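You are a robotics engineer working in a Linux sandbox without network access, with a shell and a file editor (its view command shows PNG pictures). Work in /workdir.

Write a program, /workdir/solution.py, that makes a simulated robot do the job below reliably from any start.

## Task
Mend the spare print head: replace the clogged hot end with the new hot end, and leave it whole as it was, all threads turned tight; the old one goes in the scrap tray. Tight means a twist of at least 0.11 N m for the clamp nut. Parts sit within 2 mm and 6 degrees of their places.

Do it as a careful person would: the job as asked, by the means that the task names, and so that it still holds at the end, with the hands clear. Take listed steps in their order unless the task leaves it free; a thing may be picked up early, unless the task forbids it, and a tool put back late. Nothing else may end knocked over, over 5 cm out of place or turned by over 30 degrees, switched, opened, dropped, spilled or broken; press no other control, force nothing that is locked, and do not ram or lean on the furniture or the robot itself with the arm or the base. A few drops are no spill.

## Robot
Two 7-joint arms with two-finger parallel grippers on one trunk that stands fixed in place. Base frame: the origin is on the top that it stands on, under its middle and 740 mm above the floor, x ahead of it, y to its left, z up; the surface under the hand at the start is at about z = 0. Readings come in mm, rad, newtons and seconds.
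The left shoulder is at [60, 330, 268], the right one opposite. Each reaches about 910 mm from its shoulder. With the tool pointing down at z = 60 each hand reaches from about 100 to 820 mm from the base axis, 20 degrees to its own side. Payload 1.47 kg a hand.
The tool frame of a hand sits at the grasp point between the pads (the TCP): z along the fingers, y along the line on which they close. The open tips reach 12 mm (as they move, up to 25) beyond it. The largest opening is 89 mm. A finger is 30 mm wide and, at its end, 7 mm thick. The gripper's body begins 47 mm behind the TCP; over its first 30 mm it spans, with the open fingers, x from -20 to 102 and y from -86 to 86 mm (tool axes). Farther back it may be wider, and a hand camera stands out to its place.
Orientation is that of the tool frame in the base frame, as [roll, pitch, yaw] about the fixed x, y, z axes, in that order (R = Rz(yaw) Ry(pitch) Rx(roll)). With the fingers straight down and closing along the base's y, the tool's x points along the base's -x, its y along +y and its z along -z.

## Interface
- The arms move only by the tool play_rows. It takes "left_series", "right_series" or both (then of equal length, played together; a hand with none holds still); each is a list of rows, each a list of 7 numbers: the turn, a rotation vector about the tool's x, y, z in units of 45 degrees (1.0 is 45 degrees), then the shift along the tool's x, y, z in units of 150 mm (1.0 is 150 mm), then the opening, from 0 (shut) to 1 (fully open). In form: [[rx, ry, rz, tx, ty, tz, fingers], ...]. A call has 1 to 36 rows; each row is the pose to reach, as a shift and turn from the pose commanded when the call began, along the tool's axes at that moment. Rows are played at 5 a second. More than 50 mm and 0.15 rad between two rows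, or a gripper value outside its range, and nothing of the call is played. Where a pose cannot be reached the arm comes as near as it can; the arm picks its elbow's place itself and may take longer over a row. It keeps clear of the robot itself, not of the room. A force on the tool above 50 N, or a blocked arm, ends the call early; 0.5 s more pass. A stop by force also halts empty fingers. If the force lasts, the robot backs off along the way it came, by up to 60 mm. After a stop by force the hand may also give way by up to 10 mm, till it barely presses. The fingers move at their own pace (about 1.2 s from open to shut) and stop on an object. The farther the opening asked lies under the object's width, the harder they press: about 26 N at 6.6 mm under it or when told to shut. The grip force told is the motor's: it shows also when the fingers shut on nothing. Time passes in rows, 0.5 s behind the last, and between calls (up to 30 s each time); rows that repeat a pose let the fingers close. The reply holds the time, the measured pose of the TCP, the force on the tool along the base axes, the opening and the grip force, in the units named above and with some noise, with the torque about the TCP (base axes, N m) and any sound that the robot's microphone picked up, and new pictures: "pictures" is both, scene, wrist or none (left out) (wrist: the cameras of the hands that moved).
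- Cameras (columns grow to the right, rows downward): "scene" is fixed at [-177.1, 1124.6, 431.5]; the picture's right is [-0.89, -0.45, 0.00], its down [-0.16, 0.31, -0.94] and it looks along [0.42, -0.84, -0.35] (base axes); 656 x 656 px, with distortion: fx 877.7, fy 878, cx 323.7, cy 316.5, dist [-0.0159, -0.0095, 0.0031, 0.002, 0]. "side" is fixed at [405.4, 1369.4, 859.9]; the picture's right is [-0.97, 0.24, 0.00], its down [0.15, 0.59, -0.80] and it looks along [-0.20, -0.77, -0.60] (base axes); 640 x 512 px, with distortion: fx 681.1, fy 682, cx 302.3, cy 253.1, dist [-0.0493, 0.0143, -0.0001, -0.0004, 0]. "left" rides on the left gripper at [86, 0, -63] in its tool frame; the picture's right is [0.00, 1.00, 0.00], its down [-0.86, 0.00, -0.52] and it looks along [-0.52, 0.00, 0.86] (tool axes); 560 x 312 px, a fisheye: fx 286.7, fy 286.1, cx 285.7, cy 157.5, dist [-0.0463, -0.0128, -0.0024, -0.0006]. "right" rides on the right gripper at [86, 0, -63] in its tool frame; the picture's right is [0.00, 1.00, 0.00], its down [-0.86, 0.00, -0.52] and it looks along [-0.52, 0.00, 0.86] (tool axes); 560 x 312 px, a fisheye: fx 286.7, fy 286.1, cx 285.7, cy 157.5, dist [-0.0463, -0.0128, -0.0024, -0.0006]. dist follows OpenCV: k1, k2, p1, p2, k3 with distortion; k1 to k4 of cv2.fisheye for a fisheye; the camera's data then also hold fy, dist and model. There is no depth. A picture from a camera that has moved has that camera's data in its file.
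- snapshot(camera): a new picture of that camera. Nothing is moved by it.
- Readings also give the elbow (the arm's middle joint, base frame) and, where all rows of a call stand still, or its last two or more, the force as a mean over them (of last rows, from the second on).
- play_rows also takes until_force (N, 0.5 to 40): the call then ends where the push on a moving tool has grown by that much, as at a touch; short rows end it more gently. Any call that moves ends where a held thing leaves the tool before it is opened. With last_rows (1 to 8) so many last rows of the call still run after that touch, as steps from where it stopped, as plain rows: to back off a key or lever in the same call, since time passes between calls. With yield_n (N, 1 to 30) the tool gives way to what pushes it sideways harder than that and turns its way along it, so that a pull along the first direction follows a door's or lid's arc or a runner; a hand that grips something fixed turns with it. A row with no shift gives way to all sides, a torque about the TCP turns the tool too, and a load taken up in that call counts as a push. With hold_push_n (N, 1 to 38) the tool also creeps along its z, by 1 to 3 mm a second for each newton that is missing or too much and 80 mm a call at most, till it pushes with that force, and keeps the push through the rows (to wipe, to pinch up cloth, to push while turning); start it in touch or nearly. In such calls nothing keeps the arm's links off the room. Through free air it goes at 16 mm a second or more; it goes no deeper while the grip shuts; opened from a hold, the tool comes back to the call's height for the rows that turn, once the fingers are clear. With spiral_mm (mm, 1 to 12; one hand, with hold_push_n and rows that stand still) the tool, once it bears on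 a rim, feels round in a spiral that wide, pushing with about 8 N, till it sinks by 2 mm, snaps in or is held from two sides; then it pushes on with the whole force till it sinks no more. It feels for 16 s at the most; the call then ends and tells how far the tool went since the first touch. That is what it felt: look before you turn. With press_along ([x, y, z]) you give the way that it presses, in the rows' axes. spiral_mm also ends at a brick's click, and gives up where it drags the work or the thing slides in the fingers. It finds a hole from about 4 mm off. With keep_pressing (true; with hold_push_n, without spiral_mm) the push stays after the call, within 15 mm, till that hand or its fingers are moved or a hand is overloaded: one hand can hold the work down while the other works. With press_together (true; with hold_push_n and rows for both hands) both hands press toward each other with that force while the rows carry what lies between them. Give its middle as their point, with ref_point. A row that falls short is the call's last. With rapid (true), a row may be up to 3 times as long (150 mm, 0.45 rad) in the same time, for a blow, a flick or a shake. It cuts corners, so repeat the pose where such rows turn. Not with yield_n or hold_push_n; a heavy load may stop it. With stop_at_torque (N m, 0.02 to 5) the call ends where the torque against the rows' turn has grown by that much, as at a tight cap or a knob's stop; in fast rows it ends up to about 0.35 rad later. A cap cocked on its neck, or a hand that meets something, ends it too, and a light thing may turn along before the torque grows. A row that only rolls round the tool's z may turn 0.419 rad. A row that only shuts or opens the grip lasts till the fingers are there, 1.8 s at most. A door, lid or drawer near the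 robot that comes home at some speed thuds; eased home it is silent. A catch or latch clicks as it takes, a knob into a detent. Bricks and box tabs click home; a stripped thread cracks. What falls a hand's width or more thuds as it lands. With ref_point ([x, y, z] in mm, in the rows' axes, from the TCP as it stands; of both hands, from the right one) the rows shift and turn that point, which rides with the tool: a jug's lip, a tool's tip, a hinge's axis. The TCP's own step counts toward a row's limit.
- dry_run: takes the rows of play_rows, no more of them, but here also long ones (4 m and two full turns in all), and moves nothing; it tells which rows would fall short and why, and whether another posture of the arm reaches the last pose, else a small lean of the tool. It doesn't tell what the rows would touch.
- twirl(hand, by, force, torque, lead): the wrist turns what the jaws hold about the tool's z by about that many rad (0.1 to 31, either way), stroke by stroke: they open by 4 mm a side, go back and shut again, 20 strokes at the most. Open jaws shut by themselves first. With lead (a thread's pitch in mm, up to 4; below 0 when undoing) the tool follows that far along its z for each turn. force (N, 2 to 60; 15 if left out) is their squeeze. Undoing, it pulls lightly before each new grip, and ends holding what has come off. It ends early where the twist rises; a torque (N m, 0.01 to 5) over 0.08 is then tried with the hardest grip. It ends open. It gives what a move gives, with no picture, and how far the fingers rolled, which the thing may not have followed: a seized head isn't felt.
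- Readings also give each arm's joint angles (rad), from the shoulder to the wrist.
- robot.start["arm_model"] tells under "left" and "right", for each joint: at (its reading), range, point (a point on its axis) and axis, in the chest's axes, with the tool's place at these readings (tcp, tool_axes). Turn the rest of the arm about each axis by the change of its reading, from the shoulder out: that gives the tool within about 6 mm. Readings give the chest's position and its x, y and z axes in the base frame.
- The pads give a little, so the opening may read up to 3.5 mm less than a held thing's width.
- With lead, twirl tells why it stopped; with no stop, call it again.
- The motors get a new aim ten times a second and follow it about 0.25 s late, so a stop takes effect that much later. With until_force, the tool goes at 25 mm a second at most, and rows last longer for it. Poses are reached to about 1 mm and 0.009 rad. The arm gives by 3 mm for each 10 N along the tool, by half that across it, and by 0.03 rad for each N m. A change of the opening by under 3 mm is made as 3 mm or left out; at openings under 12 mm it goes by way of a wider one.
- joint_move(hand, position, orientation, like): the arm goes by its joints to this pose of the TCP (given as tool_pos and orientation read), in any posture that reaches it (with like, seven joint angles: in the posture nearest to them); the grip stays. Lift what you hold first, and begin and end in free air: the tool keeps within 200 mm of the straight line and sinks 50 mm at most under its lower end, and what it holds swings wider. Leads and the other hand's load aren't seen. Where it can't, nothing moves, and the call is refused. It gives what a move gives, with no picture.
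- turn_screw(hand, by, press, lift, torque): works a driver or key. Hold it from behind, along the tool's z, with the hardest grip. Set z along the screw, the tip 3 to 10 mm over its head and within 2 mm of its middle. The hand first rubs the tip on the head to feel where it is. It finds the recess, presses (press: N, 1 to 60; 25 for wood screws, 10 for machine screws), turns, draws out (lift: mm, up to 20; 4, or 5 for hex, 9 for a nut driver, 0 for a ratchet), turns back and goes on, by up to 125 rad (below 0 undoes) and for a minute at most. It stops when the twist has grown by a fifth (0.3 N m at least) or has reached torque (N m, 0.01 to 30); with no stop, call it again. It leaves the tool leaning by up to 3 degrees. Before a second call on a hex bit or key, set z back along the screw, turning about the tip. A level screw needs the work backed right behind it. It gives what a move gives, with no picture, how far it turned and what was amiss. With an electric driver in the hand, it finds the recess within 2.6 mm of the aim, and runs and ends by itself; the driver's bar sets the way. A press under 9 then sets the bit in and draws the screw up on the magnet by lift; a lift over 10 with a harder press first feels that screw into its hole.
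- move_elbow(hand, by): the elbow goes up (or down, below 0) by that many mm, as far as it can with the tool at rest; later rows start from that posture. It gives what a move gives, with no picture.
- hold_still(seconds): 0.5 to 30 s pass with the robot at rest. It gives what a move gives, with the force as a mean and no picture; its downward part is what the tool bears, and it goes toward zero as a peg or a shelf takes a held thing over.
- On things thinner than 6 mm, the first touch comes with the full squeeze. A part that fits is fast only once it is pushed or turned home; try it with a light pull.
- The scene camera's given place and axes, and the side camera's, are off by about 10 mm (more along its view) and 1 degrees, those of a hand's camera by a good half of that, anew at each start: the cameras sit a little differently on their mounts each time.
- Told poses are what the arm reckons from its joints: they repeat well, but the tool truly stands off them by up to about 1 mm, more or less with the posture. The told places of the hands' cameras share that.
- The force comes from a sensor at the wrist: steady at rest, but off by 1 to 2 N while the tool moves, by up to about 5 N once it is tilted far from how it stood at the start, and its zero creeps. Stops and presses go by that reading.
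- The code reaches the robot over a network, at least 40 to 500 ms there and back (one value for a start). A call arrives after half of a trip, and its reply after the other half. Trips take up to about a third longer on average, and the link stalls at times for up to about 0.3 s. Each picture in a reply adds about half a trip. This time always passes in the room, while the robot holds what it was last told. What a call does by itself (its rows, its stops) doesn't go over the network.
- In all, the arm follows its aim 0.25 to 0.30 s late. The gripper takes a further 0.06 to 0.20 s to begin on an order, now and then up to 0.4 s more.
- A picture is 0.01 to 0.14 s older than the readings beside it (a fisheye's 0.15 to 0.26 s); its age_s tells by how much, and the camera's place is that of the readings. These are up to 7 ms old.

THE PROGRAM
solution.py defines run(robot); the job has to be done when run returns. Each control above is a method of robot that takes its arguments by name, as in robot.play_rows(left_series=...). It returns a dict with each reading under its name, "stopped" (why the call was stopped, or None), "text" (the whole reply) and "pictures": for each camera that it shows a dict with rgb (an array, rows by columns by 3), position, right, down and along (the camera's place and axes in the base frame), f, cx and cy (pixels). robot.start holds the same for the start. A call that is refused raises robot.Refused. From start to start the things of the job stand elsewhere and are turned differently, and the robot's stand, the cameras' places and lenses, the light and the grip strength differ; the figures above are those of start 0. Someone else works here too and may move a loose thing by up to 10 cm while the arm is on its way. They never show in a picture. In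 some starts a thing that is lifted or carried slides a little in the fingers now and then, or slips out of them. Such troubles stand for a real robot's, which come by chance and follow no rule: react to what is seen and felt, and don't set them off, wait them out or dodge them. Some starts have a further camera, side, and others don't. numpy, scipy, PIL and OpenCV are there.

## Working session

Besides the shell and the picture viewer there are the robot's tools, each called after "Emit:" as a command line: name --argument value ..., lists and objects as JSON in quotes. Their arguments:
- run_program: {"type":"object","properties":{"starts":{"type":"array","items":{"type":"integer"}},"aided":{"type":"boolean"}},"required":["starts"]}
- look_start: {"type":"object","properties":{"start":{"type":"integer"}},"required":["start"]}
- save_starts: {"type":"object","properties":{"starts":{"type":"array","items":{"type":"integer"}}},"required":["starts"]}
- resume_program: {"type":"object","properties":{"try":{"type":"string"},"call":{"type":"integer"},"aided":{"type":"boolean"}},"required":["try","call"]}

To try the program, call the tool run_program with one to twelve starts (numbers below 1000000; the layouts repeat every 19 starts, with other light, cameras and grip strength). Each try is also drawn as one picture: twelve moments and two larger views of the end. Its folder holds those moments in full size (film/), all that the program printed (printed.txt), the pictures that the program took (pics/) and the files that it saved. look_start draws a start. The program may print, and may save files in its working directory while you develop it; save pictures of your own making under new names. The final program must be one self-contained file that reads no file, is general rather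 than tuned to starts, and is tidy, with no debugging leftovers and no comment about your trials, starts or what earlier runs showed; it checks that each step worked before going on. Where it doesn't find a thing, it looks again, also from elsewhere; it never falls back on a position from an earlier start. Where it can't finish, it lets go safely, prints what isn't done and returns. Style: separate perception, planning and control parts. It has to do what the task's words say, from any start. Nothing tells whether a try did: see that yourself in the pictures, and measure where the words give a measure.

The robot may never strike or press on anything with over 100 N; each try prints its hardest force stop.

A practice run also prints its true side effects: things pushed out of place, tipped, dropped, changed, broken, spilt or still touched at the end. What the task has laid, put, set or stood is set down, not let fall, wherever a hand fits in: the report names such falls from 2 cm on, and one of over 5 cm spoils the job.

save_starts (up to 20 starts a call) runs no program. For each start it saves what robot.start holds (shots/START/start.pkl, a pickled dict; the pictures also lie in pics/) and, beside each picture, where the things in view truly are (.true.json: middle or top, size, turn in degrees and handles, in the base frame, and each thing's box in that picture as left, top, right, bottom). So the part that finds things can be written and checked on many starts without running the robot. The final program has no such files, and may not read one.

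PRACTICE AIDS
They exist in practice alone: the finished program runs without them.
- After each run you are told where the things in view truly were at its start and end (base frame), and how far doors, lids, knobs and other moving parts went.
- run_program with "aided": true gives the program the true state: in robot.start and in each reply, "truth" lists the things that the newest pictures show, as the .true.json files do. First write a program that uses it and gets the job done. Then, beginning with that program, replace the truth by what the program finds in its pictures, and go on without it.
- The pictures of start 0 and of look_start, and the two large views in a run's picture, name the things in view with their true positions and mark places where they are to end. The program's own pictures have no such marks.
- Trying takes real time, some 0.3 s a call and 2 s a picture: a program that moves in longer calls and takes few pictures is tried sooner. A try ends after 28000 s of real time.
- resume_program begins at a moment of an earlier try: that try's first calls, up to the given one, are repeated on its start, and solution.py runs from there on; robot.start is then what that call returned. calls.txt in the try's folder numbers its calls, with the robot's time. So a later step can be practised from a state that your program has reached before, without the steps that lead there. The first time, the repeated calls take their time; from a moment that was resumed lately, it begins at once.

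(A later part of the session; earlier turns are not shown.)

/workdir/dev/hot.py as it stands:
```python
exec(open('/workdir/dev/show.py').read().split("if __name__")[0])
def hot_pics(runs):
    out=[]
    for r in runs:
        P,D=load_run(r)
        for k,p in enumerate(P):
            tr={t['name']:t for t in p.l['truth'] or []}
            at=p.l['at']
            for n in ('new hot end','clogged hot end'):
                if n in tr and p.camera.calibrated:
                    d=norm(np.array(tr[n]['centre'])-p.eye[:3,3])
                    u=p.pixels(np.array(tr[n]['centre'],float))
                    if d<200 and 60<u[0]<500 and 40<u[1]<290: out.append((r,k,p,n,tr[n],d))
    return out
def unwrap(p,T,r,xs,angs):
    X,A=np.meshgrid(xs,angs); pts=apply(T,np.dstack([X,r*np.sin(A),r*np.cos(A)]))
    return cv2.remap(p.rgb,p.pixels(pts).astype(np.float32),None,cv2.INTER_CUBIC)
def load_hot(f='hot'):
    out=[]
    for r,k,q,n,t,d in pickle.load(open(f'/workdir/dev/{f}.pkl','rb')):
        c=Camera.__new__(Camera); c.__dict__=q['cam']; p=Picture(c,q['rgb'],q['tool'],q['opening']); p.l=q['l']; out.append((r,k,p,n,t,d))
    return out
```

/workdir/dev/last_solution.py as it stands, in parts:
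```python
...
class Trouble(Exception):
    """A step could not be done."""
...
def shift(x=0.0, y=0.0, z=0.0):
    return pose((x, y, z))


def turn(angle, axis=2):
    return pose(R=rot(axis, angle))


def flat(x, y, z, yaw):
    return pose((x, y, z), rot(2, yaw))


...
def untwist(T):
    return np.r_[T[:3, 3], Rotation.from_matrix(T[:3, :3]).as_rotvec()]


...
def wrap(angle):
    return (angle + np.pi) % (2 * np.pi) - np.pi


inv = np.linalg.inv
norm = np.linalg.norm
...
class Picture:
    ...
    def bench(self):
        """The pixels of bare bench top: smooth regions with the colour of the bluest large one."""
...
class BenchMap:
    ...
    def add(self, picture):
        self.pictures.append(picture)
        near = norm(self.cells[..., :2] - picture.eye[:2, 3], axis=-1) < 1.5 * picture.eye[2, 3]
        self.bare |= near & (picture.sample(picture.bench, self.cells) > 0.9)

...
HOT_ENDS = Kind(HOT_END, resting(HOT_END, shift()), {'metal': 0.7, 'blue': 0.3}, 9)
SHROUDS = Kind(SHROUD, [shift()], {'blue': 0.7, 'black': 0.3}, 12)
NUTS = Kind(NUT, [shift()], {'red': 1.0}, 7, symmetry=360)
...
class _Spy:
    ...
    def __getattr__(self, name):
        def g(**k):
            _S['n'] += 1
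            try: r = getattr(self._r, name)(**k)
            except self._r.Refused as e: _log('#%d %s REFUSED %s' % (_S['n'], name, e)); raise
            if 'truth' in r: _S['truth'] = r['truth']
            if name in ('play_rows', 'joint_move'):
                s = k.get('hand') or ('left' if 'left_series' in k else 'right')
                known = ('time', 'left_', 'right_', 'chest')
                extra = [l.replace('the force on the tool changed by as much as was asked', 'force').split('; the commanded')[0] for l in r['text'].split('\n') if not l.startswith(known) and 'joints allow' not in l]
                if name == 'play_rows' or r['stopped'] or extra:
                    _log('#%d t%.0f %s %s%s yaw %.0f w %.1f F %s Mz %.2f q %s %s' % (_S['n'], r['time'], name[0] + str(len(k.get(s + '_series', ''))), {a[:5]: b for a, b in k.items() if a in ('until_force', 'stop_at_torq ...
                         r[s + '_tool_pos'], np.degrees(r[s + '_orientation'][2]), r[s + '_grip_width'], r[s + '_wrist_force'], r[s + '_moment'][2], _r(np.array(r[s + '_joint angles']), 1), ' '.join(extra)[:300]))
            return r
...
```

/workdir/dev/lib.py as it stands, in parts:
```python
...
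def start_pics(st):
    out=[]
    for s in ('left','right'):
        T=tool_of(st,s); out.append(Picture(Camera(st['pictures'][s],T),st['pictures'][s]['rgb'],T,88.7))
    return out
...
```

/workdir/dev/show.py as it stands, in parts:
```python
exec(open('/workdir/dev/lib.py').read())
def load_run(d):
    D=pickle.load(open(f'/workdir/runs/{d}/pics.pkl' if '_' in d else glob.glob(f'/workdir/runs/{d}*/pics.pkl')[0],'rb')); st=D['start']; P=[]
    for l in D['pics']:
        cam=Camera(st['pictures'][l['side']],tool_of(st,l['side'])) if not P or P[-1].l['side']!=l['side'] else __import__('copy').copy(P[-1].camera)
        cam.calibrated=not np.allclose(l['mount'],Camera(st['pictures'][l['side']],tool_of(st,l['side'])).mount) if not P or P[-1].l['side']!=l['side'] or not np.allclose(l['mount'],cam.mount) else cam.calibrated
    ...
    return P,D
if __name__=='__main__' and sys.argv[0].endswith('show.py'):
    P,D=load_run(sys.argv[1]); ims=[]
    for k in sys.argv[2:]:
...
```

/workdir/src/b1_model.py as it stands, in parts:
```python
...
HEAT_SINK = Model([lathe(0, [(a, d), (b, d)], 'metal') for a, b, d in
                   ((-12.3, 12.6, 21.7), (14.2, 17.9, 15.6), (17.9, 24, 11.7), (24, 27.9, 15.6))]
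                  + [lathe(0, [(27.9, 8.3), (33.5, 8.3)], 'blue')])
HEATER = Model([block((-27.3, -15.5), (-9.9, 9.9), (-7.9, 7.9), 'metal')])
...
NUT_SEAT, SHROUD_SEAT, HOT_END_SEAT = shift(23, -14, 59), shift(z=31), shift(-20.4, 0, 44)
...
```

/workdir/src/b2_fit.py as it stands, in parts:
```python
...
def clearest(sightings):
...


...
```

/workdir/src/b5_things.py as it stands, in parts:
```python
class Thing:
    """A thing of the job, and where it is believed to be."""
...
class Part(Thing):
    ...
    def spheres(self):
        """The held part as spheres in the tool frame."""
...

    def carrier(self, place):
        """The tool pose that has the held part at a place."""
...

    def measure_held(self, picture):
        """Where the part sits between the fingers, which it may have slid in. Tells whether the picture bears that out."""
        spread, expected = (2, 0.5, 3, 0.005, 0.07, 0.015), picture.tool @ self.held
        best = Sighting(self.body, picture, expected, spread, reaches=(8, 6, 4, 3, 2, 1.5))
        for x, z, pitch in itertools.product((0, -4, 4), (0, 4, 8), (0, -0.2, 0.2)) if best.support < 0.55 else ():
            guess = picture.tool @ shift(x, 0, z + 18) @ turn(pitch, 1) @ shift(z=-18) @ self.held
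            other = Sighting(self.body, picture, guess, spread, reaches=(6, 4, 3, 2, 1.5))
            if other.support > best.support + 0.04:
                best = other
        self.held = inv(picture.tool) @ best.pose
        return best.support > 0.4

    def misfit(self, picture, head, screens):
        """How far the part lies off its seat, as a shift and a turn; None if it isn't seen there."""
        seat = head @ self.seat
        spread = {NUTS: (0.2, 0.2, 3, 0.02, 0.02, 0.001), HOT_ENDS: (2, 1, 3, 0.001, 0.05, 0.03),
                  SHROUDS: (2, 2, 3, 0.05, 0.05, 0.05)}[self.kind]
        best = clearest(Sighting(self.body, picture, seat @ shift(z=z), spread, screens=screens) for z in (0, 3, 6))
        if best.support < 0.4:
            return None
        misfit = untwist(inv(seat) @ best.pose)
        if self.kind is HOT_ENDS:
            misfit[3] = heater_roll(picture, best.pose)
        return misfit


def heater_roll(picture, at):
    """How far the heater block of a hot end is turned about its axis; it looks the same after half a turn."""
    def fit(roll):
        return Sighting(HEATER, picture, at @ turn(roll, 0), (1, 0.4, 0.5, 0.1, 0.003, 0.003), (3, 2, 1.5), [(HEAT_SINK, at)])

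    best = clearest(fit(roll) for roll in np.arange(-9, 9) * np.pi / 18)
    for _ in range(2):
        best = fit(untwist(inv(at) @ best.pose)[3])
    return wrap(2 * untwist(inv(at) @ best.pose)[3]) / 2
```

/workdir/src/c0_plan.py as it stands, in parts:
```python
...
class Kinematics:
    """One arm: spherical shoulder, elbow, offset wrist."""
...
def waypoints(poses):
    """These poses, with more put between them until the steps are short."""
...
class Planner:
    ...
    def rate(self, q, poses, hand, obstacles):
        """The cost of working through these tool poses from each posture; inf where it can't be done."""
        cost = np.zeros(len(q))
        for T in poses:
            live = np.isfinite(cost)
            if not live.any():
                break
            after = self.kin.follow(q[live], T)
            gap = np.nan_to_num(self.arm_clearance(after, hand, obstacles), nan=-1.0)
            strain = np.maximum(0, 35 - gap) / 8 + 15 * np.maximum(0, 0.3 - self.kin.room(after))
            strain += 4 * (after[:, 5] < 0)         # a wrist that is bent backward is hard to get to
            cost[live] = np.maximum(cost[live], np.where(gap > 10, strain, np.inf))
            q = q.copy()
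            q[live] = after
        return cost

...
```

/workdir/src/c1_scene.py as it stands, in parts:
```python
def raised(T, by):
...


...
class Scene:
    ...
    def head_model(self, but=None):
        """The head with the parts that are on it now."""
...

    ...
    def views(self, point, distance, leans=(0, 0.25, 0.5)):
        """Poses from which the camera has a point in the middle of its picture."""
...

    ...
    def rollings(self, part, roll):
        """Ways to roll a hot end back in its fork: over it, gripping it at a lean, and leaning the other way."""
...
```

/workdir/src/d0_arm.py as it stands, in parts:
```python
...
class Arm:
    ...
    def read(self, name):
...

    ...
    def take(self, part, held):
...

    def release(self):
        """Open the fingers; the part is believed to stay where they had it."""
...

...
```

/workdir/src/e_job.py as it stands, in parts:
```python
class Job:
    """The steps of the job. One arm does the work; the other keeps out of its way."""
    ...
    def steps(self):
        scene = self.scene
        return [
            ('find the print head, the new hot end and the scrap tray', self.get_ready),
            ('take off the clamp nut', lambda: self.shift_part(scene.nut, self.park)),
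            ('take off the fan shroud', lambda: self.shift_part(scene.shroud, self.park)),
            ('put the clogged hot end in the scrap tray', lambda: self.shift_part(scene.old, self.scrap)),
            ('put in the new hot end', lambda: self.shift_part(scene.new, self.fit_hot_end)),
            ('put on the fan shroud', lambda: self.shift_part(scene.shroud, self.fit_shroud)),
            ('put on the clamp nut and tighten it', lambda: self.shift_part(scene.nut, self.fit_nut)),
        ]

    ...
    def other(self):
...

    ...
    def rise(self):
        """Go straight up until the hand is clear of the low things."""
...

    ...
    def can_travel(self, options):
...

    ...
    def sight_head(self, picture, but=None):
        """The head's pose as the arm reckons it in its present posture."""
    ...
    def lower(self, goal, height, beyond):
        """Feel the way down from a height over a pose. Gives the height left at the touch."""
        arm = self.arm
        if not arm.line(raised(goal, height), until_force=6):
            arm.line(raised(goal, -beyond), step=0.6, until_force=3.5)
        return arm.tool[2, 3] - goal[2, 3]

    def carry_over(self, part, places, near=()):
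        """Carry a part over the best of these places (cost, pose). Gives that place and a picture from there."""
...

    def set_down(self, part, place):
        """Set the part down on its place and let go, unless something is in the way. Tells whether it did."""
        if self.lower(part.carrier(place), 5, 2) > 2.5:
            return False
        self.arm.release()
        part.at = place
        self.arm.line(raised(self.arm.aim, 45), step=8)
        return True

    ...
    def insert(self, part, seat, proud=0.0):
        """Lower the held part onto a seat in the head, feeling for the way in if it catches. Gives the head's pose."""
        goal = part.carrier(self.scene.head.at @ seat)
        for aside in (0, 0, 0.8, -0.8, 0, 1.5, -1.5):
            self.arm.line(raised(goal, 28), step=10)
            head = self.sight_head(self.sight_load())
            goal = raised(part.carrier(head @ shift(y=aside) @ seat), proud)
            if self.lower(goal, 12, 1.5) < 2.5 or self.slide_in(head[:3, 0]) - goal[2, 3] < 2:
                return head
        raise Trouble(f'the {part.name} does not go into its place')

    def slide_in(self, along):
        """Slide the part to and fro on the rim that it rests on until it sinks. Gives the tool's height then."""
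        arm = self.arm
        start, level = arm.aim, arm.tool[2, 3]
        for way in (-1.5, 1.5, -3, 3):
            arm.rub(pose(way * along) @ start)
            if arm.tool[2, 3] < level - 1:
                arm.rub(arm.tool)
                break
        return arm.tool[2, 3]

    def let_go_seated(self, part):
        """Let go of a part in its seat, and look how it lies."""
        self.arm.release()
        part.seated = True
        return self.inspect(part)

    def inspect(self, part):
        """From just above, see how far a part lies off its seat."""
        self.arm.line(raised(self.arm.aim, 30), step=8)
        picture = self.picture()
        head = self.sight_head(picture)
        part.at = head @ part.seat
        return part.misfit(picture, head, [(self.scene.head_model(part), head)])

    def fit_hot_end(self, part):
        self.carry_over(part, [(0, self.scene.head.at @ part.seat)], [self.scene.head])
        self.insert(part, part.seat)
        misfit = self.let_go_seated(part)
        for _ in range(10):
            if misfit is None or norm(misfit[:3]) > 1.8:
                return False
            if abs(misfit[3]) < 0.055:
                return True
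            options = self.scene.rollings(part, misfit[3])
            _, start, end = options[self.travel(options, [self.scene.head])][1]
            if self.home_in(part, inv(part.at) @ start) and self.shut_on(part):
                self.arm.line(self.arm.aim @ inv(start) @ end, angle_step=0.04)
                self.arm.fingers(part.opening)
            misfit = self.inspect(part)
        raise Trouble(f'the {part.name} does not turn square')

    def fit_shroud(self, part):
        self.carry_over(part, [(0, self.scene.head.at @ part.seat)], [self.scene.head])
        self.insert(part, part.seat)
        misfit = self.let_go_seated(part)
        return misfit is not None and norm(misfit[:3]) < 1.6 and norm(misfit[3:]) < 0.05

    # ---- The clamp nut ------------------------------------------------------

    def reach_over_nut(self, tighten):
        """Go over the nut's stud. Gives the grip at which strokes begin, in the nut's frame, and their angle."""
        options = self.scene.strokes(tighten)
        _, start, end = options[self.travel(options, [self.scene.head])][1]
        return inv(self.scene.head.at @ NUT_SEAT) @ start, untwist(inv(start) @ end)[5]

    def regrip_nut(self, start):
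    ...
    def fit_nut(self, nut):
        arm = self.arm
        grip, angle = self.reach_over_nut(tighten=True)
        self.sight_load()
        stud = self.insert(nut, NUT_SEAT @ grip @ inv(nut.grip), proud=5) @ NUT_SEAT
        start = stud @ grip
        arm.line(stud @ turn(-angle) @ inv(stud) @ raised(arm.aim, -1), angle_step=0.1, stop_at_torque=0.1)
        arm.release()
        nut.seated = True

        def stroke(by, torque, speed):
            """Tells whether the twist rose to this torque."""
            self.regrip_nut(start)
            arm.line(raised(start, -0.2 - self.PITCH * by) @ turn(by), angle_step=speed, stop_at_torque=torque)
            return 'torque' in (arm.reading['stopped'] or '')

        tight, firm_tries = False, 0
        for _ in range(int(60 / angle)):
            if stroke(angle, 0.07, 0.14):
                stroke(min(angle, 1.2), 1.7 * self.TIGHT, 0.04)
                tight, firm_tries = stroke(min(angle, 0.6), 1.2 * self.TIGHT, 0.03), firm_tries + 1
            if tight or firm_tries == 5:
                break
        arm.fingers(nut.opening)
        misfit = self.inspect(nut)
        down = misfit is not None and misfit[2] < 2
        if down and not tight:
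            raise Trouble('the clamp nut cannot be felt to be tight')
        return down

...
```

```bash
cd /workdir && python3 - <<'EOF'
def sub(f,a,b):
    s=open('src/'+f).read(); assert s.count(a)==1,(f,a,s.count(a)); open('src/'+f,'w').write(s.replace(a,b))
sub('c0_plan.py',"""            strain += 4 * (after[:, 5] < 0)         # a wrist that is bent backward is hard to get to
""","")
s=open('src/b5_things.py').read()
i=s.index("    def measure_held(")
s=s[:i]+'''    def measure_held(self, picture):
        """Where the part sits between the fingers, which it may have slid down in. Tells whether the picture bears that out."""
        gripped = picture.tool @ inv(self.grip)
        spread = (0.1, 0.3, 3, 0.005, 0.003, 0.01) if self.kind is HOT_ENDS else (0.3, 0.3, 3, 0.005, 0.02, 0.01)
        best = clearest(Sighting(self.body, picture, gripped @ shift(z=z), spread, (6, 4, 3, 2, 1.5)) for z in (0, 4, -4, -8, -12))
        if best.support < 0.45:
            best = clearest([best] + [Sighting(self.body, picture, picture.tool @ shift(x, 0, z + 18) @ turn(pitch, 1) @ shift(z=-18)
                                               @ inv(self.grip), (2, 1, 3, 0.02, 0.1, 0.05), (8, 5, 3, 2, 1.5))
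                                      for x, z, pitch in itertools.product((0, -5, 5), (0, 6), (0, -0.25, 0.25))])
        self.held = inv(picture.tool) @ best.pose
        return best.support > 0.38

    def misfit(self, picture, head, screens):
        """How far the part lies off its seat, as a shift and a turn; None if it isn't seen there."""
        seat = head @ self.seat
        spread = {NUTS: (0.2, 0.2, 3, 0.02, 0.02, 0.001), HOT_ENDS: (0.3, 0.5, 3, 0.001, 0.02, 0.01),
                  SHROUDS: (1, 1, 3, 0.05, 0.05, 0.05)}[self.kind]
        best = clearest(Sighting(self.body, picture, seat @ shift(z=z), spread, screens=screens) for z in (0, 3, 6))
        return untwist(inv(seat) @ best.pose) if best.support > 0.4 else None


def heater_roll(picture, at):
    """How far the heater block of a hot end is turned about its axis; it looks the same after half a turn."""
    def fit(roll):
        return Sighting(HEATER, picture, at @ turn(roll, 0), (1, 0.3, 0.5, 0.1, 0.003, 0.003), (3, 2, 1.5), [(HEAT_SINK, at)])

    def roll_of(sighting):
        return wrap(2 * untwist(inv(at) @ sighting.pose)[3]) / 2

    best = max(map(fit, np.arange(-9, 9) * np.pi / 18), key=lambda s: s.support - 0.06 * abs(roll_of(s)))
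    return roll_of(fit(roll_of(fit(roll_of(best)))))


'''
open('src/b5_things.py','w').write(s)
s=open('src/e_job.py').read()
s=s.replace("if self.lower(part.carrier(place), 5, 2) > 2.5:","if self.lower(part.carrier(place), 9, 4) > 6:")
s=s.replace("""            if self.lower(goal, 12, 1.5) < 2.5 or self.slide_in(head[:3, 0]) - goal[2, 3] < 2:
""","""            height = self.lower(goal, 12, 2.5)
            if height < 2.8 or self.slide_in(head[:3, 0]) > min(4, height - 2.5):
""")
s=s.replace("until it sinks. Gives the tool's height then.","until it sinks. Gives how far it sank.")
s=s.replace("        return arm.tool[2, 3]\n\n    def let_go","        return level - arm.tool[2, 3]\n\n    def let_go")
i=s.index("    def let_go_seated"); j=s.index("    # ---- The clamp nut")
s=s[:i]+'''    def inspect(self, part):
        """From just above, see how far a part lies off its seat. Gives that, or None, and the picture."""
        self.arm.line(raised(self.arm.aim, 30), step=8)
        picture = self.picture()
        head = self.sight_head(picture)
        part.at = head @ part.seat
        return part.misfit(picture, head, [(self.scene.head_model(part), head)]), picture

    def seat(self, part):
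        """Carry a part to the head, put it in its seat and let go."""
        self.carry_over(part, [(0, self.scene.head.at @ part.seat)], [self.scene.head])
        self.insert(part, part.seat)
        self.arm.release()
        part.seated = True

    def fit_hot_end(self, part):
        self.seat(part)
        for _ in range(12):
            misfit, picture = self.inspect(part)
            if misfit is None or norm(misfit[:3]) > 3:
                return False
            roll = heater_roll(picture, part.at)
            if abs(roll) < 0.07:
                return True
            options = self.scene.rollings(part, roll)
            _, start, end = options[self.travel(options, [self.scene.head])][1]
            if self.home_in(part, inv(part.at) @ start) and self.shut_on(part):
                self.arm.line(self.arm.aim @ inv(start) @ end, angle_step=0.04)
                self.arm.fingers(part.opening)
        raise Trouble(f'the {part.name} does not turn square')

    def fit_shroud(self, part):
        self.seat(part)
        misfit, _ = self.inspect(part)
        return misfit is not None and norm(misfit[:3]) < 2 and norm(misfit[3:]) < 0.06

'''+s[j:]
s=s.replace("        misfit = self.inspect(nut)\n","        misfit, _ = self.inspect(nut)\n")
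open('src/e_job.py','w').write(s)
EOF
cat > dev/mkscenes.py <<'EOF'
exec(open('/workdir/dev/hot.py').read())
out={}
try: out=pickle.load(open('/workdir/dev/scenes.pkl','rb'))
except FileNotFoundError: pass
for d in sorted(sum((glob.glob(f'/workdir/runs/{a}_*') for a in sys.argv[1:]),[])):
    r=os.path.basename(d); P,D=load_run(r); st=D['start']
    class Rb: start=st
    job=Job(Rb); b=job.scene.bench
    for p in start_pics(st): b.add(p)
    n=next((k for k,p in enumerate(P) if p.l['at']['print head'] is not None),len(P))
    for p in P[:n]: b.add(p)
    outline=b.outline()
    for p in P[n:n+8]: b.add(p)
    tr={}
    for p in P[:n+8][::-1]:
        for t in p.l['truth'] or []:
            if 'centre' in t: tr[t['name'] if t['name'] in('fan shroud','new hot end','scrap tray') else (t['name'],*t['centre'][:2])]=t
    st={k:v for k,v in st.items() if k not in('pictures','truth')}; st['pictures']={s:{**D['start']['pictures'][s],'rgb':np.zeros((2,2,3))} for s in('left','right')}
    out[int(r.split('start')[1])%19]=dict(start=st,bare=b.bare,outline=outline,truth=tr)
pickle.dump(out,open('/workdir/dev/scenes.pkl','wb')); print(sorted(out))
EOF
python3 dev/mkscenes.py 017 021
cat > dev/sim.py <<'EOF'
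exec(open('/workdir/dev/lib.py').read())
SC=pickle.load(open('/workdir/dev/scenes.pkl','rb'))
class FArm(Arm):
    def __init__(s,robot,side):
        s._q=np.array(robot.start[side+'_joint angles']); s._w=88.7; s.kin=Kinematics(robot.start,side); super().__init__(robot,side); s.dist=0; s.tilt=0
    tool=property(lambda s:s.kin.tool(s._q)); q=property(lambda s:s._q); width=property(lambda s:s._w)
    def line(s,T,**k):
        for X in waypoints([s.tool,T])[1:]:
            q=s.kin.follow(s._q[None],X)[0]
            if np.isnan(q).any(): EV.append('short'); break
            s._q=q
        s.aim=s.tool
    def fingers(s,o): s.opening=o; s._w=o if o else 22
    def follow(s,way):
        for g in way:
            s.dist+=abs(g-s._q).max()
            if s.load and np.arccos(-s.kin.tool(np.linspace(s._q,g,20))[:,2,2]).max()>.6: EV.append('tilt')
            s._q=g
        s.aim=s.tool
    def picture(s): return None
class FJob(Job):
    def picture(s): return None
    def survey(s):
        for a in s.arms: a.line(raised(a.aim,max(0,370-a.tool[2,3])))
    def sight_load(s): return type('P',(),{'tool':s.arm.tool})
    def home_in(s,part,grip): s.arm.line(part.at@grip); return True
    def shut_on(s,part): s.arm.fingers(0); return True
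    def lower(s,goal,h,b): s.arm.line(goal); return 0
    def insert(s,part,seat,proud=0): s.arm.line(part.carrier(s.scene.head.at@seat)); return s.scene.head.at
    def inspect(s,part): part.at=s.scene.head.at@part.seat; s.arm.line(raised(s.arm.aim,30)); return np.zeros(6),None
    def confirm(s,t,p): return any(s.can_travel(s.scene.views(t.at[:3,3],d)) for d in (230,320)) or EV.append('noview') or True
    def change_hands(s): EV.append('swap'); super().change_hands()
    def unfitness(s,a): u=super().unfitness(a); EV.append('%.1f'%u); return u
    def unscrew(s):
        n=s.scene.nut; s.arm.fingers(n.opening); g,a=s.reach_over_nut(False); EV.append('%.1f'%a); s.arm.line(n.at@g); s.arm.line(n.at@g@turn(a)); s.arm.take(n,inv(n.grip)); s.rise()
    def fit_nut(s,n):
        g,a=s.reach_over_nut(True); EV.append('%.1f'%a); s.arm.line(s.scene.head.at@NUT_SEAT@g); s.arm.release(); n.seated=True; return True
    def travel(s,o,near=()):
        try: return super().travel(o,near)
        except OutOfReach as e:
            if near or s.arm.load: EV.append('!'+str(e)[9:13]); global LAST; LAST=(s,o,near,s.arm,s.arm.q,s.arm.hand,s.other.spheres())
            raise
Arm=FArm; Thing.spot=lambda *a:True; heater_roll=lambda *a:0; fuse=lambda s,g,*a,**k:g
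class Sighting:
    def __init__(s,*a,**k): s.picture=None
Thing.spot=lambda *a:Sighting()
def make(n,seed=0):
    S=SC[n]; tr=S['truth']
    class Rb: start=S['start']; Refused=ZeroDivisionError
    job=FJob(Rb); sc=job.scene; sc.bench.bare=S['bare']; sc.outline=S['outline']; rng=np.random.default_rng(seed+100*n)
    LF=[flat(*t['centre'][:2],0,np.radians(t['yaw']+90))@shift(-96.5) for k,t in tr.items() if k[0]=='leaflet']
    if n==7: LF=[flat(-68,149,0,np.pi)]
    if n==15: LF=[flat(-66,57,0,np.pi)]
    sc.leaflets=LF; sc.bench.leaflets=lambda:LF
    g=lambda nm,z:flat(*tr[nm]['centre'][:2],z,np.radians(tr[nm]['yaw']+90))
    at={sc.head:g('fan shroud',0)@shift(2),sc.new:g('new hot end',11),sc.tray:g('scrap tray',0)@turn(np.pi/2)}
    if seed:
        room=ndimage.distance_transform_edt(S['bare'])*4; pts=sc.bench.cells[room>35]; pts=pts[norm(pts-at[sc.new][:3,3],axis=1)<110]
        if len(pts): at[sc.new]=flat(*rng.choice(pts)[:2],11,rng.uniform(-3.2,3.2))
        for a in job.arms: a.planner.random=rng
    sc.candidates=lambda t,p:[at[t]]
    return job
def sim(n,seed=0):
    global EV; EV=[]; job=make(n,seed); t0=time.time()
    try:
        for k,(name,step) in enumerate(job.steps()): EV.append('|'); step()
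    except Trouble as e: EV.append('FAIL '+str(e))
    print(n,seed,job.arm.side[0],' '.join(EV),'rad %.0f cpu %.0f'%(sum(a.dist for a in job.arms),time.time()-t0),flush=True)
    return job
if __name__=='__main__' and sys.argv[0].endswith('sim.py'):
    import multiprocessing
    def f(a): sim(*a)
    seeds=eval(sys.argv[1]); ns=[int(a) for a in sys.argv[2:]] or sorted(SC)
    with multiprocessing.Pool(2) as P: P.map(f,[(n,s) for n in ns for s in seeds],1)
EOF
OMP_NUM_THREADS=1 timeout 550 python3 dev/sim.py [0]
```

```text
[0, 1, 2, 3, 4, 5, 6, 7, 8, 9, 10, 11, 13, 15]
0 0 l | 6.0 inf swap | -2.6 | | | | | 2.6 rad 28 cpu 38
2 0 l | 0.4 1.7 swap | -2.6 | | | | | 2.6 rad 27 cpu 20
1 0 l | 1.1 inf swap | !way  swap -2.6 | !post swap | | | | 2.6 rad 59 cpu 66
4 0 l | 7.1 inf swap | !way  swap -2.6 | !post swap !way  swap !post swap !way  swap !post swap | | | | 2.6 rad 53 cpu 93
3 0 r | 1.1 inf swap | !way  swap -2.6 | !post swap !way  swap !post swap !way  swap !post swap !way  swap FAIL the fan shroud does not get to its place rad 25 cpu 102
6 0 r | inf inf swap | -2.6 | !post swap !post swap !post swap !post swap !post swap !post swap FAIL the fan shroud does not get to its place rad 45 cpu 42
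7 0 l | 6.7 6.0 swap | -2.6 | | !way  swap | | | 2.6 rad 40 cpu 34
5 0 r | 4.5 18.4 swap | -2.6 | !way  swap | !post swap !way  swap !post swap !way  swap !post swap !way  swap FAIL the clogged hot end does not get to its place rad 49 cpu 94
9 0 l | 1.8 1.4 swap | -2.6 | | | !post swap | short | 2.6 rad 43 cpu 21
10 0 l | 1.6 1.5 swap | -2.6 | !post swap | | | | 2.6 rad 43 cpu 24
8 0 r | 1.1 16.1 swap | !way  swap -2.6 | | !post swap !way  swap !post swap !way  swap !post swap !way  swap FAIL the clogged hot end does not get to its place rad 54 cpu 105
11 0 r | 7.1 inf swap | !way  swap -2.6 | !post swap !way  swap !post swap !way  swap !post swap !way  swap FAIL the fan shroud does not get to its place rad 26 cpu 96
15 0 l | 4.2 3.5 swap | -2.6 | | !way  swap | | | 2.0 rad 40 cpu 40
13 0 r | 7.1 22.1 swap | -2.6 | !way  swap | !post swap !way  swap !post swap !way  swap !post swap !way  swap FAIL the clogged hot end does not get to its place rad 43 cpu 95/workdir/src/c0_plan.py:215: RuntimeWarning: invalid value encountered in arccos
  tilt = max(tilt, np.arccos(-self.kin.tool(start)[2, 2]) + 0.05)
/workdir/dev/sim.py:17: RuntimeWarning: invalid value encountered in arccos
  if s.load and np.arccos(-s.kin.tool(np.linspace(s._q,g,20))[:,2,2]).max()>.6: EV.append('tilt')
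/workdir/src/c0_plan.py:215: RuntimeWarning: invalid value encountered in arccos
  tilt = max(tilt, np.arccos(-self.kin.tool(start)[2, 2]) + 0.05)
/workdir/dev/sim.py:17: RuntimeWarning: invalid value encountered in arccos
  if s.load and np.arccos(-s.kin.tool(np.linspace(s._q,g,20))[:,2,2]).max()>.6: EV.append('tilt')
```

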